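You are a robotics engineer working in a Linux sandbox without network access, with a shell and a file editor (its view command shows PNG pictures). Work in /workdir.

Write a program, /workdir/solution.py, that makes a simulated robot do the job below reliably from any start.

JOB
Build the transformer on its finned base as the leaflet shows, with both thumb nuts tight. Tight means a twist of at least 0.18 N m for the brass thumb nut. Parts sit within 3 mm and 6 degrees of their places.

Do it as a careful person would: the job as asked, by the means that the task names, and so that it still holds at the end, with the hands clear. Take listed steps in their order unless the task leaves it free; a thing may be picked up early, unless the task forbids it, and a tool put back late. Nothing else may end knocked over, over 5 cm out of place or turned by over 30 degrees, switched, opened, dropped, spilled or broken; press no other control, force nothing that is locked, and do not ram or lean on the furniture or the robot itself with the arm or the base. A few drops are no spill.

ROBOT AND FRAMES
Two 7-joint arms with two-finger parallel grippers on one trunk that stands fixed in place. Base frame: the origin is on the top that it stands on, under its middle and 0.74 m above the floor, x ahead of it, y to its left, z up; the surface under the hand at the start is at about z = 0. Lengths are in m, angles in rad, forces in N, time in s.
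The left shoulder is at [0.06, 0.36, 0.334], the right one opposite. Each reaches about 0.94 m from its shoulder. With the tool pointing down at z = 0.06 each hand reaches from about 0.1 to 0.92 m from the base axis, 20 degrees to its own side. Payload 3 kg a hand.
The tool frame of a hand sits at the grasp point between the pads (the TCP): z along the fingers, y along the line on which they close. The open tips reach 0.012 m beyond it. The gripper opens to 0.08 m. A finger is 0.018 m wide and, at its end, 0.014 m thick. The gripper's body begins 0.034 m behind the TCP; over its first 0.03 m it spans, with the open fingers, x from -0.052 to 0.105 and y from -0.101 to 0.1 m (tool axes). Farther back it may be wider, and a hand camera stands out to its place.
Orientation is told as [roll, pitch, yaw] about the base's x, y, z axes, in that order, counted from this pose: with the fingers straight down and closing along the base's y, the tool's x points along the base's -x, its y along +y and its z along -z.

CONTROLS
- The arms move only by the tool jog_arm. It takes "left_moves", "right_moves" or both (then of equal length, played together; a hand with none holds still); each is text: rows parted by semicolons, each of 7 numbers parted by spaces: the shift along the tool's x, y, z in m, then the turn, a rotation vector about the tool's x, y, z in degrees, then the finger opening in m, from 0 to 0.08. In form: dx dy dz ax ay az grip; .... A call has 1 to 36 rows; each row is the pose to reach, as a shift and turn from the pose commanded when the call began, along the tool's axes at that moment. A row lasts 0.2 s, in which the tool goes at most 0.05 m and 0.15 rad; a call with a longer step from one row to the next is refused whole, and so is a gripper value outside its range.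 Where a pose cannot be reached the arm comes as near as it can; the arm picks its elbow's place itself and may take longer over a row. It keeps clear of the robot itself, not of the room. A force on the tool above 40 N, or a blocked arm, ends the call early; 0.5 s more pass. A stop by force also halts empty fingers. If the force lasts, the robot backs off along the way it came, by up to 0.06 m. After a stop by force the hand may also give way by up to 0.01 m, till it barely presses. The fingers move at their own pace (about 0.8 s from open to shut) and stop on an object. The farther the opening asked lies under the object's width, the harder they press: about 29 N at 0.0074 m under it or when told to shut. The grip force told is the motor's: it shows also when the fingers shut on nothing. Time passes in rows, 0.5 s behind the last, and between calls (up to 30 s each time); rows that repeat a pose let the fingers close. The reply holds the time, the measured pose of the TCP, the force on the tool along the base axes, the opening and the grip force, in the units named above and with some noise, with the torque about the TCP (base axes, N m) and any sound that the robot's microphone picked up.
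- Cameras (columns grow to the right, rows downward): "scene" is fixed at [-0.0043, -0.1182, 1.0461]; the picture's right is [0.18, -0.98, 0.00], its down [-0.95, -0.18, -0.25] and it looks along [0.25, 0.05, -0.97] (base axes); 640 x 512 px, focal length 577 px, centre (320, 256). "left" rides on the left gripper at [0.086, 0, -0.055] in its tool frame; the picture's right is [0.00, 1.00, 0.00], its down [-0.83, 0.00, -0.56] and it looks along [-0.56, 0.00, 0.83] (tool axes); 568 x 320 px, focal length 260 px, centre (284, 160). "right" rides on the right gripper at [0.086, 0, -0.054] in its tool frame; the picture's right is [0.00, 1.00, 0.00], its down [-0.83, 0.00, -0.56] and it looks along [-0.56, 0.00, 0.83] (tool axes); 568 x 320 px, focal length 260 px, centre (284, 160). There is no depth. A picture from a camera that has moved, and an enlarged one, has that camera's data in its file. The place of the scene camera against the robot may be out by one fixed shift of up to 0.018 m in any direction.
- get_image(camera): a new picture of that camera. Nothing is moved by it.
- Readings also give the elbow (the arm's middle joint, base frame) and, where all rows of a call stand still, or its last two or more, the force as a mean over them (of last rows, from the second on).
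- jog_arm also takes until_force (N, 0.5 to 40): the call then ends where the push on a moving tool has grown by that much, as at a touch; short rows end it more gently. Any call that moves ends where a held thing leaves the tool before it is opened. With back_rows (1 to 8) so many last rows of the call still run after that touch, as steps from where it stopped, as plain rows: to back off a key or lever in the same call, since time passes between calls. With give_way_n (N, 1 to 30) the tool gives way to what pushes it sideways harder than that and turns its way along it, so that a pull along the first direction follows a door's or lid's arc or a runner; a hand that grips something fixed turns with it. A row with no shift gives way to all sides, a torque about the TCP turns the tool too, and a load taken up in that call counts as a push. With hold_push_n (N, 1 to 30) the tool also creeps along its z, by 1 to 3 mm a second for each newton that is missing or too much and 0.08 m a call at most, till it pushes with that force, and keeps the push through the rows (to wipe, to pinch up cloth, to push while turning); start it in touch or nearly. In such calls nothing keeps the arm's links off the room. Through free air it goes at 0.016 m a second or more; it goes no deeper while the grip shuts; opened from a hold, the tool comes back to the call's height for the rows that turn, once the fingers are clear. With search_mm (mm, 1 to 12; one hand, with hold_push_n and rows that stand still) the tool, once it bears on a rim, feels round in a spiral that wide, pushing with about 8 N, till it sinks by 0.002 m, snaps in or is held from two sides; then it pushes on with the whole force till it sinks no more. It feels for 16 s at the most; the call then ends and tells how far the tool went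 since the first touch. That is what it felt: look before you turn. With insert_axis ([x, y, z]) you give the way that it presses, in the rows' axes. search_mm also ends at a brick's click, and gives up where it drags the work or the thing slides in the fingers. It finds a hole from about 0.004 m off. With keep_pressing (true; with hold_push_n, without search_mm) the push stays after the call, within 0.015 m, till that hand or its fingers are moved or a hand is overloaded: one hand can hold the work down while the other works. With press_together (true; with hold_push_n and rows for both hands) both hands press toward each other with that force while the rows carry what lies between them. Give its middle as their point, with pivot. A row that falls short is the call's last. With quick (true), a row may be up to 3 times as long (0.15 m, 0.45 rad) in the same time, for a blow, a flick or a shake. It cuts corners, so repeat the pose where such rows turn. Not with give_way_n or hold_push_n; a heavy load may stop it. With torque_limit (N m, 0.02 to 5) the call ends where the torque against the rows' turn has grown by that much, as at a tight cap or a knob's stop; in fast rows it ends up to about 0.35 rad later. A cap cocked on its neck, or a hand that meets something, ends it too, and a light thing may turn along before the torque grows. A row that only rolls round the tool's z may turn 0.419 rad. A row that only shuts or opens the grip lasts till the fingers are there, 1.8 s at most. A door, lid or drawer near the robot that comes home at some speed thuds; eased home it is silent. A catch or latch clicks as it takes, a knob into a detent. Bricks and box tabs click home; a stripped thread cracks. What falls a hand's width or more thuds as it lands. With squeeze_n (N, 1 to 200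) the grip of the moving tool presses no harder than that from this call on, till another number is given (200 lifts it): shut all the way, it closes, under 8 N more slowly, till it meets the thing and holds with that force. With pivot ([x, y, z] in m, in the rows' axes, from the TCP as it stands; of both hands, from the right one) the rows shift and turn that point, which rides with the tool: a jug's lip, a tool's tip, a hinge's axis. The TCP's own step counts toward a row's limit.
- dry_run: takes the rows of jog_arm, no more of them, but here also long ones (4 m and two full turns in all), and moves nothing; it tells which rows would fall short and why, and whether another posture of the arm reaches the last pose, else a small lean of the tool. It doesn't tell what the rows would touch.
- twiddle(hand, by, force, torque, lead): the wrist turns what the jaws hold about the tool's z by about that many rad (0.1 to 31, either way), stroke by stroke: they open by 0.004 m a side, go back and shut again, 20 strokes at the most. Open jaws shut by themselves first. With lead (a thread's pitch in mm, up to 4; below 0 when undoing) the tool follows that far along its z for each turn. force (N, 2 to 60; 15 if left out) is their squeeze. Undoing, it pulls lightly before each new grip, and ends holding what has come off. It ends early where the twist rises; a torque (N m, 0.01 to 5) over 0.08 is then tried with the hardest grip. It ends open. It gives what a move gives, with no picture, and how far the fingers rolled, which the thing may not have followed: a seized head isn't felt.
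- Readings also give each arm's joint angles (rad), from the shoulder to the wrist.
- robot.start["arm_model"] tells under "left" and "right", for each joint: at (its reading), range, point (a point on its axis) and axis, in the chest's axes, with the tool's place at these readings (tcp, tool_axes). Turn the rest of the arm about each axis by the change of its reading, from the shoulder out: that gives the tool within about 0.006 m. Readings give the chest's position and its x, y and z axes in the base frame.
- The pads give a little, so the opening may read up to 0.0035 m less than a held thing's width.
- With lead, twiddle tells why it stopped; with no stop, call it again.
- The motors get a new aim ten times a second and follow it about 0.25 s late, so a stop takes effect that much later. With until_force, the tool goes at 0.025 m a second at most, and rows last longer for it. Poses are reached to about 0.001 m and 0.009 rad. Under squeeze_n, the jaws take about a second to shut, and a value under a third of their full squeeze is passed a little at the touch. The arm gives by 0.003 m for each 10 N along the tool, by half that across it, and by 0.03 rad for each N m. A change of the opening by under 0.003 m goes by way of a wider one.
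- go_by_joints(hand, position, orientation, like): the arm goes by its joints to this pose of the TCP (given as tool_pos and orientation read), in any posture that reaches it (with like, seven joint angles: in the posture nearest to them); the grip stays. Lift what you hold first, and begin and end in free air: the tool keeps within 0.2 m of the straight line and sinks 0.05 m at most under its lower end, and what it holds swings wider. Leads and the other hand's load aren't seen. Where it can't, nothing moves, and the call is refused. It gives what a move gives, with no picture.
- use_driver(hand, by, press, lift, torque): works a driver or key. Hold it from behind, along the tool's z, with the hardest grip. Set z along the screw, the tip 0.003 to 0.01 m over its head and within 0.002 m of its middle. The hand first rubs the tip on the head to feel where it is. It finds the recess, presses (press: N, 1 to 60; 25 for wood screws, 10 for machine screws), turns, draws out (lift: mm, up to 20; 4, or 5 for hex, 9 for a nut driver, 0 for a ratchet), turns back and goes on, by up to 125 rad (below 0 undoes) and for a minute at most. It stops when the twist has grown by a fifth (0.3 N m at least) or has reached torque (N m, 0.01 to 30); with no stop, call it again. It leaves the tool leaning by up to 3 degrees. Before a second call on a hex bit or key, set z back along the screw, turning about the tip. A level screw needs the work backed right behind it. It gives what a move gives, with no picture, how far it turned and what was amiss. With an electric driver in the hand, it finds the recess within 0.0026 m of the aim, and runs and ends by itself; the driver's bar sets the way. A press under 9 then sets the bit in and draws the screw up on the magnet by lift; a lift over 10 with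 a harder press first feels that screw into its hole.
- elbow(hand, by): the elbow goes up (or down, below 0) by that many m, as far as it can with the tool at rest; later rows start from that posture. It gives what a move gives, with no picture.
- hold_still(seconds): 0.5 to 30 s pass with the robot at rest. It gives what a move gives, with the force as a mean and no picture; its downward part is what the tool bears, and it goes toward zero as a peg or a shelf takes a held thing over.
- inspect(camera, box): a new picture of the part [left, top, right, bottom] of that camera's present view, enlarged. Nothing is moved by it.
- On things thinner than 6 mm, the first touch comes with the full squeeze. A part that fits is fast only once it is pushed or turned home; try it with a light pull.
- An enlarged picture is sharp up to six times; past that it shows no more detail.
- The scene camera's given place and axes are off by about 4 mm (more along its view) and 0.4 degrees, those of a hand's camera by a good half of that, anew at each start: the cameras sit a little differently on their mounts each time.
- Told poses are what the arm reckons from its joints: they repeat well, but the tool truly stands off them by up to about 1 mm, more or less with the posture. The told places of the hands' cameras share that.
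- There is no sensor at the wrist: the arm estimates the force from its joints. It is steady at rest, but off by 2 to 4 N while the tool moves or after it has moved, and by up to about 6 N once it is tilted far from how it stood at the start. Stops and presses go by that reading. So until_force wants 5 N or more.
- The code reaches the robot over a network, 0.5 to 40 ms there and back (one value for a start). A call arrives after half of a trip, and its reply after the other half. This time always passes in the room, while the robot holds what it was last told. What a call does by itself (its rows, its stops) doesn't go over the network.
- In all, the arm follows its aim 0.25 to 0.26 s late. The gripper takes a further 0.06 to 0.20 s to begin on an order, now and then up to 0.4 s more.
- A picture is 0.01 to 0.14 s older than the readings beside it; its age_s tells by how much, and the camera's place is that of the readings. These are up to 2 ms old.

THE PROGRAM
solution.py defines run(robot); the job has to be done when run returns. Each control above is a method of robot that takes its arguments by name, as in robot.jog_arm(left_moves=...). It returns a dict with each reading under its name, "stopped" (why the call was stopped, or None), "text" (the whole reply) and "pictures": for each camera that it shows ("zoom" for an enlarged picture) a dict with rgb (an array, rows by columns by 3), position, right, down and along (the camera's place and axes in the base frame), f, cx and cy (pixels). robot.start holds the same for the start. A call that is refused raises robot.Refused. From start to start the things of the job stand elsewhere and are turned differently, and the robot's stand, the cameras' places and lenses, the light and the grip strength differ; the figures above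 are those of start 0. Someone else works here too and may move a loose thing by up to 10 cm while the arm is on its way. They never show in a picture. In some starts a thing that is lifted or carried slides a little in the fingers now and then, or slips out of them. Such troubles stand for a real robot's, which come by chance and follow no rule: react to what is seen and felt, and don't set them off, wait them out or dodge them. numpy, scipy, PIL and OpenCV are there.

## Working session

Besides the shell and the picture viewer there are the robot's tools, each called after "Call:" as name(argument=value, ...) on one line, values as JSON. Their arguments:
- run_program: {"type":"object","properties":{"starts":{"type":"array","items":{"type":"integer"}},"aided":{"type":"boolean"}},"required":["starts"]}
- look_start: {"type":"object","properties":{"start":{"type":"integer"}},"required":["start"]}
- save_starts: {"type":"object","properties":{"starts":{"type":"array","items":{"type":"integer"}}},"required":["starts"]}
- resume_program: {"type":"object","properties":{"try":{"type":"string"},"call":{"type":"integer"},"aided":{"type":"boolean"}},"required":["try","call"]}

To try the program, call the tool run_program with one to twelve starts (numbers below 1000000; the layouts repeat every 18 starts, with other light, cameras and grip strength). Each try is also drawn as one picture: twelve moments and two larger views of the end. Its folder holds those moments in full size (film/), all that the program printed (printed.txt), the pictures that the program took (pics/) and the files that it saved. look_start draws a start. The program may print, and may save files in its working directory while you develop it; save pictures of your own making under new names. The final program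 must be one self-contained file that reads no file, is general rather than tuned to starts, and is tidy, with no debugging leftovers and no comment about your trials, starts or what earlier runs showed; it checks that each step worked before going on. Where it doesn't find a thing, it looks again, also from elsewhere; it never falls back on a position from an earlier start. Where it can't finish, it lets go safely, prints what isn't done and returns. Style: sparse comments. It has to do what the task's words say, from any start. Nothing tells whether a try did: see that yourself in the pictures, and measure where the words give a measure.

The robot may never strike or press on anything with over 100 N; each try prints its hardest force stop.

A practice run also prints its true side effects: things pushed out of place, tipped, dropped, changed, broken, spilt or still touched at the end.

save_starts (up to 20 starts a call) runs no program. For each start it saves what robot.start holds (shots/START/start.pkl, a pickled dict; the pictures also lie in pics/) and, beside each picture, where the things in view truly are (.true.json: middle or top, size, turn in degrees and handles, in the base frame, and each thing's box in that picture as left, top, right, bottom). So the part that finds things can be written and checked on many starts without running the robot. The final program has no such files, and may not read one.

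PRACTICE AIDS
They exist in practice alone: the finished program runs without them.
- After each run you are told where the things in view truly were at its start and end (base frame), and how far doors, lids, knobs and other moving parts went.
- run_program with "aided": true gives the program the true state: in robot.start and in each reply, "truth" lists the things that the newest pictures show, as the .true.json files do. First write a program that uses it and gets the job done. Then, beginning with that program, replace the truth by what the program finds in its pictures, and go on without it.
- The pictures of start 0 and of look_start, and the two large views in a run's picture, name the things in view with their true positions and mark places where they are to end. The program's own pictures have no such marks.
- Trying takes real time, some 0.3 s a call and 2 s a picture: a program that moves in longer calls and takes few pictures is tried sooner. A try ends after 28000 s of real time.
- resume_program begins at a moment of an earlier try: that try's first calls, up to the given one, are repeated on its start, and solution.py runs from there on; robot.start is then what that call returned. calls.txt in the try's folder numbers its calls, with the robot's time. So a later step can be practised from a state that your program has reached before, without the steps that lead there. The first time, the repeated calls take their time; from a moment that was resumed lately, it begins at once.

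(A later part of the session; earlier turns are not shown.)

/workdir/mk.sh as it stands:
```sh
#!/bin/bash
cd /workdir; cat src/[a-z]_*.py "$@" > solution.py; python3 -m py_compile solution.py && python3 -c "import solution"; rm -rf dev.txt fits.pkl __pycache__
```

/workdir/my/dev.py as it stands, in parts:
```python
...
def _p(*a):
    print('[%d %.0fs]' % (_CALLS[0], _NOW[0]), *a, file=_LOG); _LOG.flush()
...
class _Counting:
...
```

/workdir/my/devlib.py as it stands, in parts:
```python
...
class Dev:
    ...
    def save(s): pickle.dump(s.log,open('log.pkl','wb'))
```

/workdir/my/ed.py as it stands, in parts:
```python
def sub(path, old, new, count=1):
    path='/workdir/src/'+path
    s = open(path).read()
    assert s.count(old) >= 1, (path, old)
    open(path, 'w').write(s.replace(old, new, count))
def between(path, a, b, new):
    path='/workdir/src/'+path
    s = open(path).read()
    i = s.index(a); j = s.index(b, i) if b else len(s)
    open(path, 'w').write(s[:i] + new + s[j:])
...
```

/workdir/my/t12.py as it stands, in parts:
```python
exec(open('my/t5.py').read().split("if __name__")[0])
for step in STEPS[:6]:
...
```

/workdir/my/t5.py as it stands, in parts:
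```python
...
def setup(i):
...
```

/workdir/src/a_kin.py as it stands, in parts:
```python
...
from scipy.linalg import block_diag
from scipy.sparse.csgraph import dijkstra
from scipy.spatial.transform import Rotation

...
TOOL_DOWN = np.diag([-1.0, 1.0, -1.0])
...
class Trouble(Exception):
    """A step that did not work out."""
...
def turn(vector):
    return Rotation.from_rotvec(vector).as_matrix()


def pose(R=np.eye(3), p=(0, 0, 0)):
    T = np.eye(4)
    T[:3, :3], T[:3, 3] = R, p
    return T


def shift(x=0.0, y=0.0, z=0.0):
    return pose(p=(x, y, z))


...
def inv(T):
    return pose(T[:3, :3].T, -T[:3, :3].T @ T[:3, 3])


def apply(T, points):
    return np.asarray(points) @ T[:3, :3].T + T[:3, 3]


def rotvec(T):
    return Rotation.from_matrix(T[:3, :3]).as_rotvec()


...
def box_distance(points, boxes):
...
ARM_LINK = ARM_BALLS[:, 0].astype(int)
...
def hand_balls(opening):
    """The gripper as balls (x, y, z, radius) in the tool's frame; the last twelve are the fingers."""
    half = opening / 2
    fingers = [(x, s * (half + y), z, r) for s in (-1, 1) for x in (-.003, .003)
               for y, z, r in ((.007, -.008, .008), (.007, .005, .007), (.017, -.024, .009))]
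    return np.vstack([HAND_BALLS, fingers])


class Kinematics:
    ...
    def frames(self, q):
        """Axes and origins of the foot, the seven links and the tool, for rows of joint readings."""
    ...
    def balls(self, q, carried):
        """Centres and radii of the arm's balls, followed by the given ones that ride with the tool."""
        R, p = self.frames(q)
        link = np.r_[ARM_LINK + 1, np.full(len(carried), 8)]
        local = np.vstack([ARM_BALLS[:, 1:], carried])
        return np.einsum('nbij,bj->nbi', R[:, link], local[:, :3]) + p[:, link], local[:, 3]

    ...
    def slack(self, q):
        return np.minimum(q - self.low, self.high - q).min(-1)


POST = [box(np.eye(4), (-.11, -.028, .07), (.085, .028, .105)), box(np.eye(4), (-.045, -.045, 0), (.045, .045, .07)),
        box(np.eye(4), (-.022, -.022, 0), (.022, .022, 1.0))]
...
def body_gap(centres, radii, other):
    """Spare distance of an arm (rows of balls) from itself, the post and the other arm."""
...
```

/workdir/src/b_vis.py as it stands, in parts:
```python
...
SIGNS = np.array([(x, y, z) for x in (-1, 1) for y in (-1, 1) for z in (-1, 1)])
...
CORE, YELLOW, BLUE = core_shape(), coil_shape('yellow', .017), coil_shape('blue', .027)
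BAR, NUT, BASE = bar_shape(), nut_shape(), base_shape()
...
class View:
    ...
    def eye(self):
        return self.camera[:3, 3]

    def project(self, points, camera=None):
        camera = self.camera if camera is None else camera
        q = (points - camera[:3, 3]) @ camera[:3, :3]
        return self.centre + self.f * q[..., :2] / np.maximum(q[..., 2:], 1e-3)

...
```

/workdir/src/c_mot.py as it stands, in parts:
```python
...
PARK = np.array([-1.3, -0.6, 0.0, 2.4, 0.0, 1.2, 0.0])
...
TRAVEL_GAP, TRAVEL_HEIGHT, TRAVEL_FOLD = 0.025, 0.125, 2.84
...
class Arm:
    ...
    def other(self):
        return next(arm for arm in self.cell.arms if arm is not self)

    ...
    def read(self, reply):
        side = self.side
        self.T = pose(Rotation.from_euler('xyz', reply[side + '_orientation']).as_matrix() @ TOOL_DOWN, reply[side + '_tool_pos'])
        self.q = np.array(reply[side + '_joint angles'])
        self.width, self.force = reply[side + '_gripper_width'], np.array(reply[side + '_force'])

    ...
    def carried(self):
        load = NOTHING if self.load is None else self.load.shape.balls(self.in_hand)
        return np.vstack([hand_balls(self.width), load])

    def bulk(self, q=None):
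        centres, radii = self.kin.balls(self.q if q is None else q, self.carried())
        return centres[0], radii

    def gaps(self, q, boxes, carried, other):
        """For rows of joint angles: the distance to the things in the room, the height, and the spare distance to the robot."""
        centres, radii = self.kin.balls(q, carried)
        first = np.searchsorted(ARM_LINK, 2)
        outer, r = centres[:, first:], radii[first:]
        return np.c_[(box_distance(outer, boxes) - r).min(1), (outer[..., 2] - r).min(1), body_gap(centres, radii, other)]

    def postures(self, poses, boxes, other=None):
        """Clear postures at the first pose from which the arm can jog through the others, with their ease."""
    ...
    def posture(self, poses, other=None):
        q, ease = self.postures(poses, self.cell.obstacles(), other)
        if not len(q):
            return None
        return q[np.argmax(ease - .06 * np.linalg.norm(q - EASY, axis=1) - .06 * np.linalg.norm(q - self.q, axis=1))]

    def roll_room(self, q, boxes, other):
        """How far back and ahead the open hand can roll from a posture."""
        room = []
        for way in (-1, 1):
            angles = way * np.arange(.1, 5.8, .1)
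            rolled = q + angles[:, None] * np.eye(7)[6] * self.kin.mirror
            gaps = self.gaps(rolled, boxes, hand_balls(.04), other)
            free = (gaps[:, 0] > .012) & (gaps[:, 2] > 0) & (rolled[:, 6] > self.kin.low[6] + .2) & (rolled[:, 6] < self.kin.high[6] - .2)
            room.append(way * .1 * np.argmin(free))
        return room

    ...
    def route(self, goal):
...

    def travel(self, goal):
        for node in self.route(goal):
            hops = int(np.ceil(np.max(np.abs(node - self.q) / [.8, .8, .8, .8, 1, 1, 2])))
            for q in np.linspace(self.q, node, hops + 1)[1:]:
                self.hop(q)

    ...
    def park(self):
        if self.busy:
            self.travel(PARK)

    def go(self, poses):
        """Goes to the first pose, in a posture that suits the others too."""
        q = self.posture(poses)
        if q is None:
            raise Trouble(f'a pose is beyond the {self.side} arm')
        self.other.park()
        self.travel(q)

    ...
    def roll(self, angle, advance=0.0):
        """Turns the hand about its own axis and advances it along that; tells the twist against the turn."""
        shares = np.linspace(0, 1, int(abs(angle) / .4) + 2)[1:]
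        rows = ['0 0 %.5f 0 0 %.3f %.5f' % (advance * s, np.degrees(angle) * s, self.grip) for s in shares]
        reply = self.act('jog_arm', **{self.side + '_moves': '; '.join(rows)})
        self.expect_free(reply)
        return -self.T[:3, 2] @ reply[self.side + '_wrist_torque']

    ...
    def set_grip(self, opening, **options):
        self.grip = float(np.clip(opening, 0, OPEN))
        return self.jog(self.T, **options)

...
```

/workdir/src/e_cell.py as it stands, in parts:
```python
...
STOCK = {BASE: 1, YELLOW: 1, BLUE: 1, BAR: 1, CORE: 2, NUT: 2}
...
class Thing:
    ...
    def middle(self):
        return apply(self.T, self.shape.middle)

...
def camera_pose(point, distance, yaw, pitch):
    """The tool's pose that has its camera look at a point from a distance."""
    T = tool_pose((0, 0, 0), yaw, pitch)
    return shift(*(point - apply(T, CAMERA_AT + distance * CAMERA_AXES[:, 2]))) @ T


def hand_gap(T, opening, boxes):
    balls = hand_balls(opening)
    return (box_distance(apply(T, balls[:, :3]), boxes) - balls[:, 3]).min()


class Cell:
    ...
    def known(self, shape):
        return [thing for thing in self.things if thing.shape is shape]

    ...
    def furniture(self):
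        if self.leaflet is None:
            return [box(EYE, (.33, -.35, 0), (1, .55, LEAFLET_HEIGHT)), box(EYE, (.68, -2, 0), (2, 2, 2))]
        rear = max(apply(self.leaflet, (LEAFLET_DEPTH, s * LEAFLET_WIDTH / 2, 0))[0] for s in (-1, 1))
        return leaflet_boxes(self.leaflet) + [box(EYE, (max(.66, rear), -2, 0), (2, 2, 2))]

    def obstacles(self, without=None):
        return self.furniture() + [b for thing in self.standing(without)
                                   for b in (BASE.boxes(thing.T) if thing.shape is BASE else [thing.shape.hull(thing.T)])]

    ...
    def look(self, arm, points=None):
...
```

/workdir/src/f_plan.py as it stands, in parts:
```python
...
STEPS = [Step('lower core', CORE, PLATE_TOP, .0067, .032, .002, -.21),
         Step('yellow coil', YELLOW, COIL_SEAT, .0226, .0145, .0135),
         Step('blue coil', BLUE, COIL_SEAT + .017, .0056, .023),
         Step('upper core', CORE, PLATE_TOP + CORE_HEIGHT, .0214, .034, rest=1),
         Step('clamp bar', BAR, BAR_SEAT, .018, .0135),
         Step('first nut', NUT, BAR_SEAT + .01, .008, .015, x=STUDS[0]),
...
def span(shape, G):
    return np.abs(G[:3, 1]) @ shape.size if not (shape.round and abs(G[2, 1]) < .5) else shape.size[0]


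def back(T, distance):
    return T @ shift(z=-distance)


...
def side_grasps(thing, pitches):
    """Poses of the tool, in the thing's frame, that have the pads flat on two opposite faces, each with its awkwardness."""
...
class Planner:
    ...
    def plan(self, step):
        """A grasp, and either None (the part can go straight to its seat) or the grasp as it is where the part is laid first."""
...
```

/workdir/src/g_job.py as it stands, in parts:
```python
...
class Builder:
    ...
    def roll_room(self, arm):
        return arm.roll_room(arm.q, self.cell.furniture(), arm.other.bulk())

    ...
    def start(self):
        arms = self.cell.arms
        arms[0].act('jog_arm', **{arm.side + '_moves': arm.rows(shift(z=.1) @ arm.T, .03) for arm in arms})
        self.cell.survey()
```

```bash
cd /workdir && cat > my/t14.py <<'EOF'
import pickle,sys,json,time,os
exec(''.join(open('src/'+f).read() for f in sorted(os.listdir('src'))))
np.set_printoptions(precision=3,suppress=True,linewidth=220)
def show(T): return '[%.0f %.0f %.0f|%.0f %.0f %.0f]' % (*T[:3, 3] * 1e3, *np.degrees(Rotation.from_matrix(T[:3, :3]).as_euler('xyz')))
def load(path):
    s=pickle.load(open(path,'rb')); ix=list(STOCK)
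    class R: start=s['start']
    b=Builder(R); c=b.cell
    c.leaflet=s['leaflet']; c.things=[Thing(ix[i],T) for i,T in s['things']]; c.built=[Thing(ix[i],T) for i,T in s['built']]
    for a in c.arms: a.q=PARK
    return b
if __name__=='__main__':
    b=load('runs/032_start7/state2.pkl'); c=b.cell
    for t in c.things: print(t.shape.name,show(t.T))
    g,pl=b.planner.plan(STEPS[2]); arm=g.arm
    poses=[back(g.thing.T@g.G,d) for d in (g.run_up,g.run_up/2,0)]
    q,e=arm.postures(poses,c.obstacles()); print(q,e)
    q=arm.posture(poses); print(q, arm.gaps(q[None],c.obstacles(),arm.carried(),arm.other.bulk()))
    cen,r=arm.kin.balls(q,arm.carried()); print('post',(box_distance(cen[0],POST)-r).round(3)); 
    o=arm.other.bulk(); print('other',(np.linalg.norm(cen[0][:,None]-o[0],axis=2)-r[:,None]-o[1]).min(1).round(3))
    t=time.time()
    try: print(arm.route(q))
    except Trouble as e: print(e)
    print(time.time()-t)
EOF
OMP_NUM_THREADS=1 python3 my/t14.py
```

```text
base [192 68 -0|0 -0 20]
blue coil [10 100 0|0 0 57]
core [143 -84 33|180 -0 74]
nut [424 -210 0|-0 -0 0]
nut [295 -454 0|0 -0 -0]
[[ 2.82   0.998 -1.239  2.205  1.192  1.245 -3.299]
 [ 2.711  0.787 -1.098  2.224  1.02   1.065 -3.219]
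 [-0.321 -0.998  1.903  2.205  1.192  1.245 -3.299]
 [-0.43  -0.787  2.043  2.224  1.02   1.065 -3.219]] [0.139 0.325 0.504 0.325]
[-0.321 -0.998  1.903  2.205  1.192  1.245 -3.299] [[0.039 0.063 0.021]]
post [0.237 0.247 0.255 0.215 0.295 0.255 0.271 0.287 0.326 0.352 0.303 0.258 0.216 0.221 0.25  0.241 0.237 0.219 0.216 0.195 0.173 0.154 0.13  0.103 0.063 0.076 0.093 0.098 0.091 0.049 0.029 0.066 0.108 0.096 0.083 0.122
 0.112 0.102 0.092 0.083 0.073 0.063 0.052 0.043 0.132 0.118 0.105 0.091 0.082 0.072 0.062 0.068 0.071 0.06  0.064 0.138 0.145 0.149 0.094 0.091 0.105 0.099 0.096 0.109 0.046 0.042 0.053 0.051 0.048 0.058]
other [0.547 0.557 0.567 0.52  0.6   0.562 0.581 0.561 0.578 0.581 0.534 0.489 0.447 0.445 0.47  0.458 0.45  0.425 0.407 0.387 0.368 0.353 0.31  0.267 0.226 0.201 0.189 0.168 0.11  0.125 0.134 0.117 0.07  0.093 0.106 0.096
 0.104 0.114 0.125 0.138 0.152 0.167 0.179 0.192 0.107 0.118 0.129 0.139 0.151 0.166 0.182 0.172 0.177 0.18  0.185 0.116 0.099 0.068 0.116 0.116 0.112 0.111 0.111 0.107 0.179 0.179 0.188 0.176 0.176 0.185]
no clear way for the right arm
9.697542190551758
```

Call:
look_start(start=7)

```text
time: 0.0
left_tool_pos: [0.4815, 0.2857, 0.2821]
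left_orientation: [0.0, 0.0, 0.0]
left_force: [0.0, 0.0, 0.0]
left_wrist_torque: [0.0, 0.0, 0.0]
left_gripper_width: 0.08
left_finger_force: 0.1
left_joint angles: [0.115, -0.297, 0.059, 2.529, 0.023, 0.908, 0.159]
left_elbow: [0.0461, 0.3571, 0.6602]
right_tool_pos: [0.4547, -0.1689, 0.3164]
right_orientation: [0.0, 0.0, 0.002]
right_force: [0.0, 0.0, 0.0]
right_wrist_torque: [0.0, 0.0, 0.0]
right_gripper_width: 0.08
right_finger_force: 0.1
right_joint angles: [1.129, -0.389, -0.642, 2.44, -0.267, 1.035, 0.661]
right_elbow: [0.0801, -0.434, 0.6509]
chest position: [0.0, -0.0001, 0.334]
chest axes: [[1.0, 0.0004, 0.0], [-0.0004, 1.0, 0.0], [0.0, 0.0, 1.0]]
pictures: runs/034_start7/pics/000_scene.png, runs/034_start7/pics/000_right.png, runs/034_start7/pics/000_left.png
```

View /workdir/runs/034_start7/pics/000_scene.png

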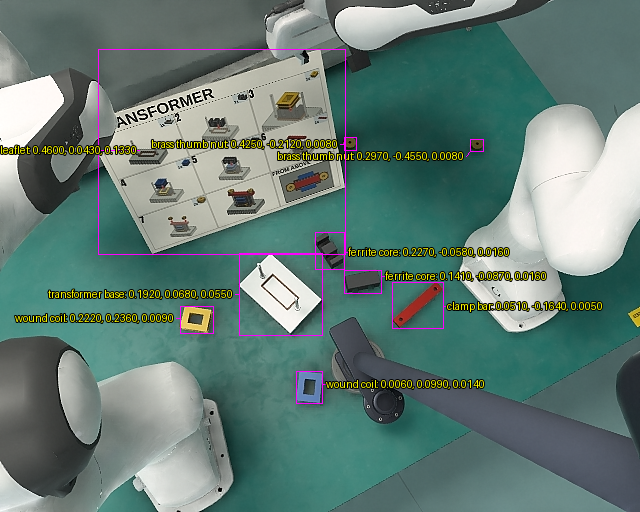

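```bash
cd /workdir && python3 -c "
from PIL import Image
import json
ims=[Image.open(f'shots/{i}/pics/000_scene.png') for i in (3,10)]
o=Image.new('RGB',(1280,512))
for k,i in enumerate(ims): o.paste(i,(640*k,0))
o.save('my/a.png')
for i in (3,10):
    print(i)
    for t in json.load(open(f'shots/{i}/pics/000_scene.true.json'))['things']: print('  ',t['name'],t['centre'],t['yaw'],t['tilt'])
"; cat my/t5.txt | grep "^10\|^15\|^6\|^7"
```

```text
3
   transformer base [0.205, 0.1, 0.055] 104.0 0
   ferrite core [0.2, 0.409, 0.016] -96.0 0
   wound coil [0.131, 0.256, 0.009] 167.0 0
   wound coil [0.278, 0.235, 0.014] 46.0 0
   ferrite core [0.215, -0.165, 0.016] -88.0 180
   clamp bar [0.336, 0.015, 0.005] -86.0 0
   brass thumb nut [0.338, -0.203, 0.008] -174.0 0
   brass thumb nut [0.003, -0.167, 0.008] 66.0 0
   leaflet [0.487, 0.021, 0.133] -84.0 0
10
   transformer base [0.27, -0.027, 0.055] -43.0 0
   ferrite core [0.081, 0.011, 0.016] -78.0 0
   wound coil [0.315, 0.108, 0.009] 67.0 0
   wound coil [0.24, 0.322, 0.014] -81.0 0
   ferrite core [0.215, -0.171, 0.016] -83.0 180
   clamp bar [0.328, -0.4, 0.005] 3.0 0
   brass thumb nut [0.428, -0.38, 0.008] 173.0 0
   brass thumb nut [0.174, -0.276, 0.008] 10.0 0
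   leaflet [0.512, 0.077, 0.133] -98.0 0
6 r3.0 r1.6([148 137 14|0 0 27] -> [360 350 0|0 0 117] [360 350 14|0 0 27])r3.0 r1.2([130 221 17|0 -26 112] -> [360 350 0|0 0 -23] [370 346 17|0 -26 157])r2.6 r2.3 l1.5([137 -158 14|0 -14 -93] -> [240 -150 0|0 0 132] [240 -150 14|-0 -14 -48])r2.4 r3.3 r3.0 21s
7 r3.3 r2.2 r1.0([12 108 17|0 -14 -123] -> [480 -350 0|0 0 -123] [486 -341 17|0 -14 -123])r3.3 r2.1 l0.5([52 -169 14|0 0 -77] -> [200 -100 0|0 0 -167] [205 -99 14|0 0 13])r2.5 r1.5([425 -212 14|0 -26 53] -> [200 -100 0|0 0 68] [200 -100 14|0 -26 -172])l2.9 r2.7 22s
10 l1.6([215 -171 23|0 -26 -173] -> [347 -240 20|-101 0 -128] [355 -246 18|0 53 142])r1.6([364 -253 17|0 -26 142] -> [320 -252 2|-6 0 7] [320 -253 23|-0 58 -83])l3.3 r3.3 r1.5([245 323 17|0 -26 -171] -> [280 200 0|0 0 -81] [285 201 17|0 -26 -171])r3.3 FAIL(no way to take hold of it) r2.8 r3.2 l0.8([178 -273 14|0 -26 -140] -> [280 -250 0|0 0 -80] [283 -254 14|0 -26 130])l3.1 45s
15 r1.6([115 124 22|0 0 -100] -> [360 200 0|0 0 -100] [359 195 22|0 0 -100])r3.3 r1.8([220 263 14|0 -14 139] -> [280 200 0|0 0 139] [280 200 14|0 -14 139])r3.3 l2.0([509 245 17|0 0 -60] -> [320 200 0|0 0 75] [315 201 17|0 0 -15])r3.3 l3.3 l3.3 l3.3 l1.1([181 -249 14|0 -14 -150] -> [320 -200 0|0 0 -90] [320 -200 14|0 -14 -150])l3.3 21s
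```

View /workdir/my/a.png

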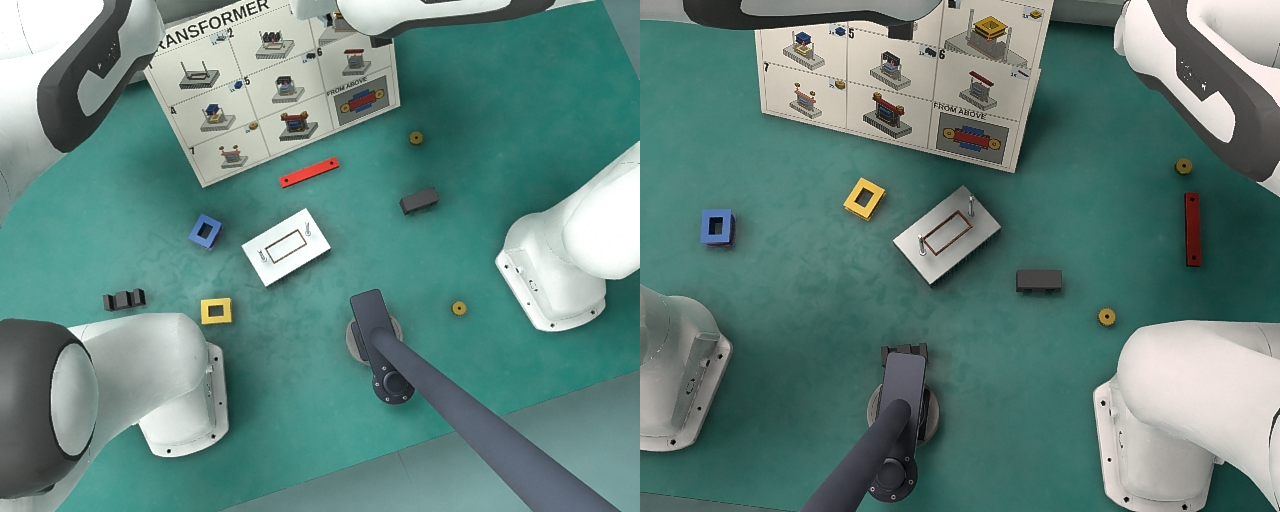

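```bash
cd /workdir && cat > my/t15.py <<'EOF'
import sys; sys.argv=sys.argv[:1]+sys.argv[1:]
src=open('my/t5.py').read().split("if __name__")[0]; exec(src)
def case(n):
    if n==0:
        b=setup(3); c=b.cell; th=c.known(YELLOW)[0]; c.things.remove(c.known(CORE)[0]); c.built=[Thing(s.shape,s.seat) for s in STEPS[:1]]
    if n==1:
        b=setup(3); c=b.cell; th=c.known(BAR)[0]; c.things=[t for t in c.things if t.shape in (BASE,BAR,NUT)]; c.built=[Thing(s.shape,s.seat) for s in STEPS[:4]]
    if n==2:
        b=setup(10); c=b.cell; th=c.known(CORE)[0]; c.things=[t for t in c.things if t.shape in (BASE,BAR,NUT) or t is th]; c.built=[Thing(s.shape,s.seat) for s in STEPS[:3]]
    return b,c,th
def score(n):
    b,c,th=case(n); boxes=c.obstacles(th); out=[]
    for G,awk in side_grasps(th,(0,-.25,-.45,-.6,.3,.55,.75,.9,1.05,1.2)):
        for skew in (0,.3,-.3,.55,-.55):
            T=th.T@G; T=pose(turn([0,0,skew])@T[:3,:3],T[:3,3])
            w=span(th.shape,G)/np.cos(skew)+.018*abs(np.tan(skew))+.012
            if w>.08: continue
            hg=min(hand_gap(back(T,d),w,boxes+POST) for d in (0,.015,.03,.05))
            if hg<0: continue
            for arm in c.arms:
                q=arm.kin.postures(T); q=q[(q[:,3]<2.92)&(q[:,3]>.6)]
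                if not len(q): continue
                cen,r=arm.kin.balls(q,hand_balls(w)); links=slice(np.searchsorted(ARM_LINK,2),len(ARM_LINK))
                room=(np.minimum(box_distance(cen[:,links],boxes),cen[:,links,2])-r[links]).min(1)-.02
                bg=body_gap(cen,r,arm.other.bulk(PARK)); s=np.minimum(room,bg); k=s.argmax()
                out.append((min(s[k],hg),arm.side,show(T@pose(TOOL_DOWN)),skew,'hg %.3f room %.3f body %.3f awk %.2f w %.3f'%(hg,room[k],bg[k],awk,w),q[k]))
    out.sort(key=lambda o:-o[0])
    return '\n'.join(' '.join(map(str,(round(o[0],4),*o[1:]))) for o in out[:14]+[o for o in out if o[3]==0][:5])
if __name__=='__main__':
    from multiprocessing import Pool
    with Pool(2) as p:
        for o in p.imap(score,range(3)): print(o,'\n',flush=True)
EOF
OMP_NUM_THREADS=1 python3 my/t15.py
```

```text
-0.0085 left [128 241 14|-0 -14 94] 0.3 hg 0.005 room 0.023 body -0.009 awk 0.43 w 0.063 [-1.593 -0.456  2.525  2.862 -2.308 -0.174 -1.384]
-0.0089 left [128 241 14|0 -14 109] 0.55 hg 0.000 room 0.024 body -0.009 awk 0.43 w 0.074 [-2.214 -0.44  -2.668  2.877  2.202 -0.2    1.09 ]
-0.0115 left [141 254 14|0 -14 150] -0.3 hg 0.010 room 0.033 body -0.012 awk 0.38 w 0.072 [ 0.832  0.427 -0.333  2.878 -2.263 -0.171 -0.905]
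-0.0131 left [128 241 14|0 -26 77] 0 hg 0.003 room 0.024 body -0.013 awk 0.50 w 0.055 [-2.154 -0.635 -2.568  2.794  2.08  -0.507  0.85 ]
-0.0148 left [128 241 14|0 -14 77] 0 hg 0.025 room 0.028 body -0.015 awk 0.43 w 0.055 [ 1.664  0.444 -0.644  2.873 -2.356 -0.129 -1.543]
-0.0153 left [130 251 14|-0 -14 94] 0.3 hg 0.003 room 0.033 body -0.015 awk 0.31 w 0.063 [ 1.22   0.412  0.273  2.912  2.209 -0.139  0.93 ]
-0.0155 right [128 241 14|-0 -14 94] 0.3 hg 0.005 room 0.020 body -0.016 awk 0.43 w 0.063 [-2.639 -1.052 -2.247  1.984 -1.457  0.593  0.691]
-0.0155 left [136 255 14|0 -14 150] -0.3 hg 0.012 room 0.036 body -0.016 awk 0.31 w 0.072 [ 0.782  0.428 -0.247  2.864 -2.387 -0.155 -0.746]
-0.0156 left [131 256 14|0 -26 150] -0.3 hg 0.001 room 0.018 body -0.016 awk 0.32 w 0.072 [ 1.211  0.648 -0.613  2.774 -2.184 -0.487 -0.905]
-0.0157 left [141 254 14|0 -14 167] 0 hg 0.000 room 0.038 body -0.016 awk 0.38 w 0.064 [-2.81  -0.439 -2.493  2.888  2.309 -0.127  1.568]
-0.0159 right [128 241 14|0 -14 109] 0.55 hg 0.000 room 0.024 body -0.016 awk 0.43 w 0.074 [ 1.328  0.685  0.135  2.104  0.2    0.137 -0.666]
-0.0161 left [130 251 14|0 -14 109] 0.55 hg 0.000 room 0.030 body -0.016 awk 0.31 w 0.074 [-2.169 -0.424 -2.722  2.903  2.195 -0.168  1.09 ]
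-0.0185 left [131 256 14|-0 -14 94] 0.3 hg 0.002 room 0.018 body -0.018 awk 0.25 w 0.063 [ 1.434  0.442 -0.521  2.859 -2.486 -0.135 -1.224]
-0.0185 right [141 254 14|0 -14 150] -0.3 hg 0.010 room 0.021 body -0.019 awk 0.38 w 0.072 [ 0.469  1.134  0.938  1.884 -1.056  0.668 -0.666]
-0.0131 left [128 241 14|0 -26 77] 0 hg 0.003 room 0.024 body -0.013 awk 0.50 w 0.055 [-2.154 -0.635 -2.568  2.794  2.08  -0.507  0.85 ]
-0.0148 left [128 241 14|0 -14 77] 0 hg 0.025 room 0.028 body -0.015 awk 0.43 w 0.055 [ 1.664  0.444 -0.644  2.873 -2.356 -0.129 -1.543]
-0.0157 left [141 254 14|0 -14 167] 0 hg 0.000 room 0.038 body -0.016 awk 0.38 w 0.064 [-2.81  -0.439 -2.493  2.888  2.309 -0.127  1.568]
-0.0201 right [128 241 14|0 -26 77] 0 hg 0.003 room 0.024 body -0.020 awk 0.50 w 0.055 [ 1.6    0.834 -0.23   1.663 -2.65  -0.234 -3.458]
-0.0207 left [136 255 14|0 -14 167] 0 hg 0.001 room 0.043 body -0.021 awk 0.31 w 0.064 [ 0.483  0.417 -0.097  2.9   -2.32  -0.108 -0.666] 

0.0124 left [339 -33 14|0 43 -118] -0.55 hg 0.012 room 0.048 body 0.087 awk 1.16 w 0.046 [ 0.996  0.667  0.139  2.034 -0.754  1.112 -0.347]
0.0124 right [339 -33 14|0 43 -118] -0.55 hg 0.012 room 0.048 body 0.132 awk 1.16 w 0.046 [0.777 0.422 0.05  2.54  2.829 0.572 0.052]
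0.0117 left [339 -33 14|0 32 -118] -0.55 hg 0.012 room 0.065 body 0.117 awk 1.10 w 0.046 [ 0.787  0.608  0.28   2.137 -0.804  0.931 -0.347]
0.0117 right [339 -33 14|0 32 -118] -0.55 hg 0.012 room 0.065 body 0.124 awk 1.10 w 0.046 [ 0.91   0.444 -0.02   2.428  2.749  0.293  0.212]
0.0111 left [336 10 14|0 43 -118] -0.55 hg 0.011 room 0.048 body 0.122 awk 0.64 w 0.046 [ 0.817  0.615  0.272  2.167 -0.875  1.098 -0.267]
0.0111 right [336 10 14|0 43 -118] -0.55 hg 0.011 room 0.048 body 0.073 awk 0.64 w 0.046 [ 1.27   0.485 -0.301  2.458  2.836  0.562  0.292]
0.011 left [336 15 14|0 43 -118] -0.55 hg 0.011 room 0.048 body 0.081 awk 0.58 w 0.046 [ 1.069  0.583  0.017  2.199 -0.744  0.996 -0.347]
0.011 right [336 15 14|0 43 -118] -0.55 hg 0.011 room 0.048 body 0.055 awk 0.58 w 0.046 [ 1.399  0.511 -0.402  2.451  2.82   0.572  0.371]
0.0107 left [339 -33 14|0 -26 62] -0.55 hg 0.011 room 0.072 body 0.099 awk 1.07 w 0.046 [ 0.983  0.553  0.05   2.205 -0.629  0.737 -3.618]
0.0107 right [339 -33 14|0 -26 62] -0.55 hg 0.011 room 0.072 body 0.098 awk 1.07 w 0.046 [ 1.077  0.468 -0.125  2.39   2.563  0.193 -2.66 ]
0.0104 left [336 10 14|0 32 -118] -0.55 hg 0.010 room 0.065 body 0.126 awk 0.58 w 0.046 [ 0.821  0.529  0.192  2.275 -0.81   0.835 -0.347]
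0.0104 right [336 10 14|0 32 -118] -0.55 hg 0.010 room 0.065 body 0.085 awk 0.58 w 0.046 [ 1.137  0.499 -0.148  2.333  2.723  0.258  0.371]
0.0102 left [336 15 14|0 32 -118] -0.55 hg 0.010 room 0.065 body 0.094 awk 0.52 w 0.046 [ 1.048  0.509 -0.033  2.305 -0.686  0.756 -0.426]
0.0102 right [336 15 14|0 32 -118] -0.55 hg 0.010 room 0.065 body 0.072 awk 0.52 w 0.046 [ 1.224  0.51  -0.214  2.329  2.685  0.267  0.451] 

0.0006 right [85 -10 36|0 69 -61] 0.3 hg 0.005 room 0.005 body 0.001 awk 0.95 w 0.046 [ 0.002  0.774  0.838  2.76   2.041  0.734 -0.426]
0.0006 left [85 -10 36|0 69 -61] 0.3 hg 0.005 room 0.017 body 0.001 awk 0.95 w 0.046 [-2.119 -0.805 -2.813  1.938  0.09   1.589  0.292]
0.0005 left [85 -10 26|-0 60 -61] 0.3 hg 0.005 room 0.009 body 0.001 awk 0.66 w 0.046 [-2.397 -0.831 -2.538  2.044 -0.117  1.414  0.451]
0.0005 right [85 -10 26|-0 60 -61] 0.3 hg 0.005 room 0.028 body 0.001 awk 0.66 w 0.046 [-1.205 -0.491  2.524  2.853  2.371  1.326  0.132]
-0.0001 right [85 -10 22|0 52 -61] 0.3 hg 0.004 room 0.042 body -0.000 awk 0.53 w 0.046 [ 1.489  0.346 -0.186  2.805  2.344  0.947  0.052]
-0.0001 right [85 -10 22|0 52 -46] 0.55 hg 0.004 room 0.014 body -0.000 awk 0.53 w 0.055 [-0.457  1.416  0.734  2.62  -2.059  0.152 -3.378]
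-0.0001 left [85 -10 22|0 52 -61] 0.3 hg 0.004 room 0.032 body -0.000 awk 0.53 w 0.046 [ 0.865  0.688  0.49   2.16  -0.043  1.232  0.371]
-0.0001 left [85 -10 22|0 52 -46] 0.55 hg 0.004 room 0.021 body -0.000 awk 0.53 w 0.055 [0.889 0.633 0.406 2.224 0.176 1.145 0.371]
-0.0029 right [82 6 36|0 69 -61] 0.3 hg 0.001 room 0.014 body -0.003 awk 0.75 w 0.046 [ 0.416  0.569  0.585  2.761  2.128  0.983 -0.267]
-0.0029 left [82 6 36|0 69 -61] 0.3 hg 0.001 room 0.019 body -0.003 awk 0.75 w 0.046 [ 1.479  0.745 -0.128  1.99   0.333  1.616  0.052]
-0.0029 right [85 -10 22|0 43 -46] 0.55 hg 0.001 room 0.041 body -0.003 awk 0.48 w 0.055 [ 1.392  0.318 -0.059  2.732  2.05   0.72   0.132]
-0.0029 right [81 11 22|-0 43 12] 0 hg 0.001 room 0.001 body -0.003 awk 0.22 w 0.077 [ 1.559  0.453 -0.252  2.456  0.996  0.966  0.212]
-0.0029 right [85 -10 22|0 43 -61] 0.3 hg 0.001 room 0.057 body -0.003 awk 0.48 w 0.046 [ 1.587  0.309 -0.194  2.77   2.368  0.738  0.132]
-0.0029 right [86 12 22|-0 43 12] 0 hg 0.001 room -0.003 body -0.003 awk 0.28 w 0.077 [0.75  0.492 0.489 2.492 0.621 0.733 0.451]
-0.0029 right [81 11 22|-0 43 12] 0 hg 0.001 room 0.001 body -0.003 awk 0.22 w 0.077 [ 1.559  0.453 -0.252  2.456  0.996  0.966  0.212]
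-0.0029 right [86 12 22|-0 43 12] 0 hg 0.001 room -0.003 body -0.003 awk 0.28 w 0.077 [0.75  0.492 0.489 2.492 0.621 0.733 0.451]
-0.0029 left [81 11 22|-0 43 12] 0 hg 0.001 room 0.001 body -0.003 awk 0.22 w 0.077 [0.329 0.56  0.862 2.683 0.917 0.4   0.451]
-0.0029 right [76 10 22|-0 43 12] 0 hg 0.001 room 0.003 body -0.003 awk 0.28 w 0.077 [1.225 0.432 0.077 2.48  0.877 0.852 0.292]
-0.0029 left [76 10 22|-0 43 12] 0 hg 0.001 room 0.003 body -0.003 awk 0.28 w 0.077 [ 1.327  0.363 -0.029  2.63   1.357  0.781  0.212] 
```

```bash
cd /workdir && cat > my/p5.py <<'EOF'

def _dry(b, arm, T):
    ch = inv(arm.T) @ T; st = np.r_[ch[:3, 3], np.degrees(rotvec(ch))]
    n = 8
    rows = '; '.join(' '.join('%.5f' % v for v in (*st * k / n, arm.grip)) for k in range(1, n + 1))
    r = b.cell.robot.dry_run(**{arm.side + '_moves': rows})
    return ' | '.join(l for l in r['text'].split('\n') if not l.startswith(('left_', 'right_', 'chest')))
def run(robot):
    b = Builder(_Counting(robot)); b.start(); c = b.cell; L, R = c.arms
    three = any(np.linalg.norm(t.middle[:2] - [.131, .256]) < .02 for t in c.things)
    if three:
        cands = [(R, (.128, .241, .0145), 77, -14, .055), (R, (.141, .254, .0145), 167, -14, .064), (R, (.131, .256, .0145), 167, 0, .064), (R, (.128, .241, .0145), 77, 0, .055)]
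    else:
        cands = [(R, (.085, -.010, .026), -61, 60, .046), (L, (.085, -.010, .026), -61, 60, .046), (R, (.085, -.010, .026), -78, 60, .04)]
        for arm, yaw, pitch in ((R, 1.9, 1.1), (R, 2.6, 1.0), (R, 3.1, .7), (L, -1.9, 1.1), (L, -2.6, 1.0)):
            T = camera_pose(np.array([.04, 0, .06]), .25, yaw, pitch)
            try:
                arm.go([T]); v = c.look(arm)
            except Trouble as e:
                _p('PROBE no view', e); continue
            im = cv2.resize(v.rgb[:, :, ::-1], None, fx=2, fy=2, interpolation=cv2.INTER_CUBIC)
            for B, half in POST:
                uv = (v.project(apply(B, SIGNS * half)) + .5) * 2
                for i in range(8):
                    for j in range(i):
                        if np.abs(SIGNS[i] - SIGNS[j]).sum() == 2 and np.abs(uv[[i, j]]).max() < 5000: cv2.line(im, tuple(uv[i].astype(int)), tuple(uv[j].astype(int)), (0, 255, 255), 1)
            cv2.imwrite('post_%s_%.1f.jpg' % (arm.side, yaw), im)
    for arm, p, yaw, pitch, w in cands:
        T = pose(Rotation.from_euler('xyz', [0, pitch, yaw], degrees=True).as_matrix() @ TOOL_DOWN, p)
        for up in (.1, .13, .16):
            pre = shift(*(np.array([.25, -.7 if three else -.3, 1]) * up * .7)) @ back(T, up * .3)
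            q, ease = arm.postures([pre], c.obstacles())
            if len(q): break
        else:
            _p('PROBE no pre', p, yaw, pitch); continue
        qs = arm.kin.postures(T); qs = qs[(qs[:, 3] < 2.92)]
        cen, r = arm.kin.balls(qs, hand_balls(w)); bg = body_gap(cen, r, arm.other.bulk(PARK))
        good = qs[bg > bg.max() - .002]; good = good[np.argsort(-arm.kin.slack(good))[:10]]
        goal = q[np.argmin(np.abs(q[:, None] - good[None]).max(2).min(1))]
        try:
            arm.other.park(); arm.travel(goal); arm.set_grip(w)
        except Trouble as e:
            _p('PROBE no way', e); continue
        _p('PROBE', arm.side, p, yaw, pitch, 'model %.4f' % bg.max(), 'q', arm.q, _dry(b, arm, T))
        if three:
            for dy in (.01, .02, .03, .04): _p('PROBE   nearer', dy, _dry(b, arm, shift(-.5 * dy, .87 * dy) @ T))
        else:
            for dx in (.01, .02, .04): _p('PROBE   nearer', dx, _dry(b, arm, shift(-dx) @ T))
EOF
./mk.sh my/dev.py my/p5.py
```

```text
(no output)
```

Call:
run_program(starts=[3,10], aided=true)

```text
start 3: the program ran to its end; ended at 36 s after 45 calls; force stops 0; side effects: none; picture: runs/035_start3/film.png
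truly, at the start (base frame, m): transformer base middle [0.205, 0.1, 0.055], turned 104.0 degrees; ferrite core middle [0.2, 0.409, 0.016], turned -96.0 degrees; wound coil middle [0.131, 0.256, 0.009], turned 167.0 degrees; wound coil middle [0.278, 0.235, 0.014], turned 46.0 degrees; ferrite core middle [0.215, -0.165, 0.016], turned -88.0 degrees; clamp bar middle [0.336, 0.015, 0.005], turned -86.0 degrees; brass thumb nut middle [0.338, -0.203, 0.008], turned -174.0 degrees; brass thumb nut middle [0.003, -0.167, 0.008], turned 66.0 degrees; leaflet middle [0.487, 0.021, 0.133], turned -84.0 degrees
truly, at the end (base frame, m): transformer base middle [0.205, 0.1, 0.055], turned 104.0 degrees; ferrite core middle [0.2, 0.409, 0.016], turned -96.0 degrees; wound coil middle [0.131, 0.256, 0.009], turned 167.0 degrees; wound coil middle [0.278, 0.235, 0.014], turned 46.0 degrees; ferrite core middle [0.215, -0.165, 0.016], turned -88.0 degrees; clamp bar middle [0.336, 0.015, 0.005], turned -86.0 degrees; brass thumb nut middle [0.338, -0.203, 0.008], turned -174.0 degrees; brass thumb nut middle [0.003, -0.167, 0.008], turned 66.0 degrees; leaflet middle [0.487, 0.021, 0.133], turned -84.0 degrees

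start 10: the program ran to its end; ended at 58 s after 40 calls; force stops 0; side effects: none; picture: runs/035_start10/film.png
truly, at the start (base frame, m): transformer base middle [0.27, -0.027, 0.055], turned -43.0 degrees; ferrite core middle [0.081, 0.011, 0.016], turned -78.0 degrees; wound coil middle [0.315, 0.108, 0.009], turned 67.0 degrees; wound coil middle [0.24, 0.322, 0.014], turned -81.0 degrees; ferrite core middle [0.215, -0.171, 0.016], turned -83.0 degrees; clamp bar middle [0.328, -0.4, 0.005], turned 3.0 degrees; brass thumb nut middle [0.428, -0.38, 0.008], turned 173.0 degrees; brass thumb nut middle [0.174, -0.276, 0.008], turned 10.0 degrees; leaflet middle [0.512, 0.077, 0.133], turned -98.0 degrees
truly, at the end (base frame, m): transformer base middle [0.27, -0.027, 0.055], turned -43.0 degrees; ferrite core middle [0.081, 0.011, 0.016], turned -78.0 degrees; wound coil middle [0.315, 0.108, 0.009], turned 67.0 degrees; wound coil middle [0.24, 0.322, 0.014], turned -81.0 degrees; ferrite core middle [0.215, -0.171, 0.016], turned -83.0 degrees; clamp bar middle [0.328, -0.4, 0.005], turned 3.0 degrees; brass thumb nut middle [0.428, -0.38, 0.008], turned 173.0 degrees; brass thumb nut middle [0.174, -0.276, 0.008], turned 10.0 degrees; leaflet middle [0.512, 0.077, 0.133], turned -98.0 degrees
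```

```bash
cd /workdir; grep -h "PROBE\|recognise" runs/035_start{3,10}/dev.txt | cut -c1-520; ls runs/035_start10/post*; python3 -c "
from PIL import Image
import glob
f=sorted(glob.glob('runs/035_start10/post*'))
o=Image.new('RGB',(1600,450*((len(f)+1)//2)))
for k,n in enumerate(f): o.paste(Image.open(n).resize((800,450)),(800*(k%2),450*(k//2)))
o.save('my/a.png')"
```

```text
[8 9s]   recognise#1 base [203.  99.  30.] [201.1 96.9 0.4|0.0 0.0 103.8]
[9 9s]   recognise#2 yellow coil [ 334. -202.   17.] None
[10 9s]   recognise#3 blue coil [276. 232.  27.] [275.3 231.2 1.5|0.0 0.1 46.0]
[11 9s]   recognise#4 clamp bar [334.  15.  10.] [332.2 11.3 0.8|-0.0 0.1 94.4]
[12 9s]   recognise#5 core [200. 406.  30.] [197.4 406.5 0.1|0.1 -0.1 83.9]
[13 9s]   recognise#6 core [ 212. -160.   30.] [210.8 -168.5 34.0|180.0 0.3 92.2]
[14 9s]   recognise#7 nut [ 335. -203.   16.] [333.8 -208.3 1.1|-0.1 -0.0 0.0]
[15 9s]   recognise#8 nut [747. 342.  16.] None
[18 13s]   recognise#9 yellow coil [135. 252.  17.] [128.8 253.0 1.6|-0.0 -0.1 166.8]
[19 13s]   recognise#10 nut [   2. -167.   16.] [-2.5 -172.4 1.4|-0.1 0.1 -0.0]
[26 26s] PROBE right (0.128, 0.241, 0.0145) 77 -14 model -0.0219 q [ 0.46  0.54  0.87  2.29 -1.06  0.43  0.83] right hand would fall short: row 7, 8 (row 7: the arm would meet the robot's body; short by 0.005 m and 0.0 rad; no clear posture reaches the last pose from here; it does with the tool turned by [0.227, 0.14, 0.052] rad about the base axes)
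[27 26s] PROBE   nearer 0.01 right hand would fall short: row 7, 8 (row 7: the arm would meet the robot's body; short by 0.018 m and 0.0 rad; no clear posture reaches the last pose from here; it does with the tool turned by [0.436, 0.262, 0.087] rad about the base axes)
[28 26s] PROBE   nearer 0.02 right hand would fall short: row 6, 7, 8 (row 6: the arm would meet the robot's body; short by 0.013 m and 0.0 rad; no clear posture reaches the last pose from here)
[29 26s] PROBE   nearer 0.03 right hand would fall short: row 5, 6, 7, 8 (row 5: the arm would meet the robot's body; short by 0.007 m and 0.0 rad; no clear posture reaches the last pose from here)
[30 26s] PROBE   nearer 0.04 right hand would fall short: row 5, 6, 7, 8 (row 5: the arm would meet the robot's body; short by 0.016 m and 0.0 rad; no clear posture reaches the last pose from here)
[34 32s] PROBE right (0.141, 0.254, 0.0145) 167 -14 model -0.0231 q [ 0.48  0.62  0.86  2.12 -0.37  0.64 -1.38] right hand would fall short: row 7, 8 (row 7: the arm would meet the robot's body; short by 0.012 m and 0.0 rad; no clear posture reaches the last pose from here; it does with the tool turned by [0.052, 0.262, 0.0] rad about the base axes)
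[35 32s] PROBE   nearer 0.01 right hand would fall short: row 6, 7, 8 (row 6: the arm would meet the robot's body; short by 0.012 m and 0.0 rad; no clear posture reaches the last pose from here)
[36 32s] PROBE   nearer 0.02 right hand would fall short: row 5, 6, 7, 8 (row 5: the arm would meet the robot's body; short by 0.009 m and 0.0 rad; no clear posture reaches the last pose from here)
[37 32s] PROBE   nearer 0.03 right hand would fall short: row 5, 6, 7, 8 (row 5: the arm would meet the robot's body; short by 0.017 m and 0.0 rad; no clear posture reaches the last pose from here)
[38 32s] PROBE   nearer 0.04 right hand would fall short: row 4, 5, 6, 7, 8 (row 4: the arm would meet the robot's body; short by 0.009 m and 0.0 rad; no clear posture reaches the last pose from here)
[38 32s] PROBE no pre (0.131, 0.256, 0.0145) 167 0
[41 36s] PROBE right (0.128, 0.241, 0.0145) 77 0 model -0.0391 q [ 0.5   0.45  0.9   2.21 -0.55  0.71  0.43] right hand would fall short: row 6, 7, 8 (row 6: the arm would meet the other arm; short by 0.014 m and 0.0 rad; no clear posture reaches the last pose from here; it does with the tool turned by [0.436, 0.279, 0.0] rad about the base axes)
[42 36s] PROBE   nearer 0.01 right hand would fall short: row 5, 6, 7, 8 (row 5: the arm would meet the other arm; short by 0.015 m and 0.0 rad; no clear posture reaches the last pose from here)
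[43 36s] PROBE   nearer 0.02 right hand would fall short: row 4, 5, 6, 7, 8 (row 4: the arm would meet the other arm; short by 0.01 m and 0.0 rad; no clear posture reaches the last pose from here)
[44 36s] PROBE   nearer 0.03 right hand would fall short: row 4, 5, 6, 7, 8 (row 4: the arm would meet the other arm; short by 0.019 m and 0.0 rad; no clear posture reaches the last pose from here)
[45 36s] PROBE   nearer 0.04 right hand would fall short: row 3, 4, 5, 6, 7, 8 (row 3: the arm would meet the other arm; short by 0.005 m and 0.0 rad; no clear posture reaches the last pose from here)
[7 7s]   recognise#1 base [735. 384.  30.] None
[8 7s]   recognise#2 base [270. -21.  30.] [272.1 -27.0 0.4|-0.0 0.1 136.9]
[9 7s]   recognise#3 yellow coil [318. 111.  17.] [317.4 108.7 1.4|-0.0 0.0 67.3]
[10 7s]   recognise#4 blue coil [243. 322.  27.] [242.1 322.2 1.0|-0.0 0.1 98.7]
[11 7s]   recognise#5 core [ 218. -162.   30.] [217.2 -170.8 32.7|179.9 0.2 96.5]
[12 7s]   recognise#6 core [405. 663.  30.] None
[13 7s]   recognise#7 core [689. 372.  30.] None
[14 7s]   recognise#8 core [ 704. -407.   30.] None
[17 12s]   recognise#9 core [91. 18. 30.] [83.5 11.4 -0.8|0.1 0.1 102.2]
[18 12s]   recognise#10 nut [ 179. -268.   16.] [176.4 -275.2 0.0|0.1 0.0 -0.0]
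[25 21s]   recognise#11 clamp bar [ 301. -399.   10.] None
[28 23s]   recognise#12 clamp bar [ 326. -397.   10.] [327.9 -400.6 -1.2|-0.0 0.1 3.0]
[29 23s]   recognise#13 nut [ 426. -378.   16.] [427.1 -381.7 -1.5|0.0 -0.0 0.0]
[29 23s] PROBE no view a pose is beyond the right arm
[29 23s] PROBE no view no clear way for the right arm
[29 23s] PROBE no view a pose is beyond the right arm
[29 23s] PROBE no view a pose is beyond the left arm
[31 33s] PROBE no view no clear way for the left arm
[31 33s] PROBE no way no clear way for the right arm
[37 58s] PROBE left (0.085, -0.01, 0.026) -61 60 model -0.0001 q [ 0.44  0.95  0.97  1.89 -0.29  1.7   0.66] left hand would fall short: row 7, 8 (row 7: the arm would meet the robot's body; short by 0.004 m and 0.0 rad; no clear posture reaches the last pose from here; it does with the tool turned by [-0.122, 0.227, 0.454] rad about the base axes)
[38 58s] PROBE   nearer 0.01 left hand would fall short: row 7, 8 (row 7: the arm would meet the robot's body; short by 0.015 m and 0.0 rad; no clear posture reaches the last pose from here)
[39 58s] PROBE   nearer 0.02 left hand would fall short: row 6, 7, 8 (row 6: the arm would meet the robot's body; short by 0.008 m and 0.0 rad; no clear posture reaches the last pose from here)
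[40 58s] PROBE   nearer 0.04 left hand would fall short: row 5, 6, 7, 8 (row 5: the arm would meet the robot's body; short by 0.004 m and 0.0 rad; no clear posture reaches the last pose from here)
[40 58s] PROBE no pre (0.085, -0.01, 0.026) -78 60ls: cannot access 'runs/035_start10/post*': No such file or directory
Traceback (most recent call last):
AttributeError: '_idat' object has no attribute 'fileno'

During handling of the above exception, another exception occurred:

Traceback (most recent call last):
  File "<string>", line 7, in <module>
    o.save('my/a.png')
    ~~~~~~^^^^^^^^^^^^
ValueError: cannot write empty image
```

View /workdir/my/a.png

```bash
cd /workdir && cat my/ed.py && cp -r src src_old2 && cat > my/e1.py <<'EOF'
exec(open('my/ed.py').read())
sub(A, "from scipy.sparse.csgraph import dijkstra\n", "")
between(C, "    def roll_room(self, q, boxes, other):", "    def travel(self, goal):", '''    def roll_room(self):
        """How far back and ahead the open hand can roll."""
        boxes, room = self.cell.furniture() + POST, []
        for way in (-1, 1):
            q = self.q + way * np.arange(0, 5.8, .1)[:, None] * np.eye(7)[6] * self.kin.mirror
            gaps = self.gaps(q, boxes, hand_balls(.04), self.other.bulk())
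            slack = np.minimum(q - self.kin.low, self.kin.high - q)[:, 6]
            spare = np.min([gaps[:, 0] - .012, gaps[:, 2], (slack - .2) * .05], 0)
            passable = np.cumprod(spare > min(spare[0], 0) - .003)
            room.append(way * .1 * max(np.flatnonzero(passable * spare > 0), default=0))
        return room

    # ---- long moves, by the joints

    def route(self, goal):
        """Joint angles that lead round everything to a goal, found by growing a tree of free moves from each end."""
        boxes, carried, other = self.cell.obstacles(), self.carried(), self.other.bulk()
        ends, wanted = np.array([self.q, goal]), np.array([TRAVEL_GAP, TRAVEL_HEIGHT, 0])
        lacking, tips = np.minimum(self.gaps(ends, boxes, carried, other) - wanted, 0), self.kin.frames(ends)[1][:, -1]

        def free_share(a, b):
            q = np.linspace(a, b, int(np.abs(b - a).max() / .04) + 3)
            near = np.clip(1.5 - np.linalg.norm(self.kin.frames(q)[1][:, -1:] - tips, axis=2) / .14, 0, 1)
            least = wanted + (near[..., None] * lacking).min(1) - .002
            return np.cumprod((self.gaps(q, boxes, carried, other) >= least).all(1)).mean()

        low, high = self.kin.low + .12, self.kin.high - .12
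        low[3], high[3] = .7, TRAVEL_FOLD - .05
        trees, target = [[[end]] for end in ends], goal
        for k in range(1200):
            reached = []
            for tree in trees[::-1 if k % 2 else 1]:
                path = tree[np.argmin(np.linalg.norm([path[-1] - target for path in tree], axis=1))]
                share = free_share(path[-1], target)
                if share < 1:
                    target = path[-1] + .7 * share * (target - path[-1])
                if np.abs(target - path[-1]).max() > .08:
                    tree.append(path + [target])
                elif share < 1 or np.any((target < low) | (target > high)) and k:
                    break
                reached.append(path + [target])
            if len(reached) == 2 and share == 1:
                first, second = reached[::-1 if k % 2 else 1]
                return self.shortened(first + second[-2::-1], free_share)[1:]
            centre = ends[0] + np.clip(self.random.uniform(-.5, 1.5), 0, 1) * (ends[1] - ends[0])
            target = np.clip(centre + self.random.normal(0, self.random.uniform(.2, .6 + k / 300), 7), low, high)
        raise Trouble(f'no clear way for the {self.side} arm')

    def shortened(self, path, free_share):
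        for _ in range(3):
            if len(path) > 3 or not np.allclose(*path[-2:]):
                dense = [q for a, b in zip(path[:0:-1], path[-2::-1]) for q in np.linspace(a, b, 4)[:3]] + path[:1]
        return path

''')
EOF
echo
```

```text
def sub(path, old, new, count=1):
    path='/workdir/src/'+path
    s = open(path).read()
    assert s.count(old) >= 1, (path, old)
    open(path, 'w').write(s.replace(old, new, count))
def between(path, a, b, new):
    path='/workdir/src/'+path
    s = open(path).read()
    i = s.index(a); j = s.index(b, i) if b else len(s)
    open(path, 'w').write(s[:i] + new + s[j:])
A,B,C,D,E,P,G='a_kin.py b_vis.py c_mot.py d_find.py e_cell.py f_plan.py g_job.py'.split()
```

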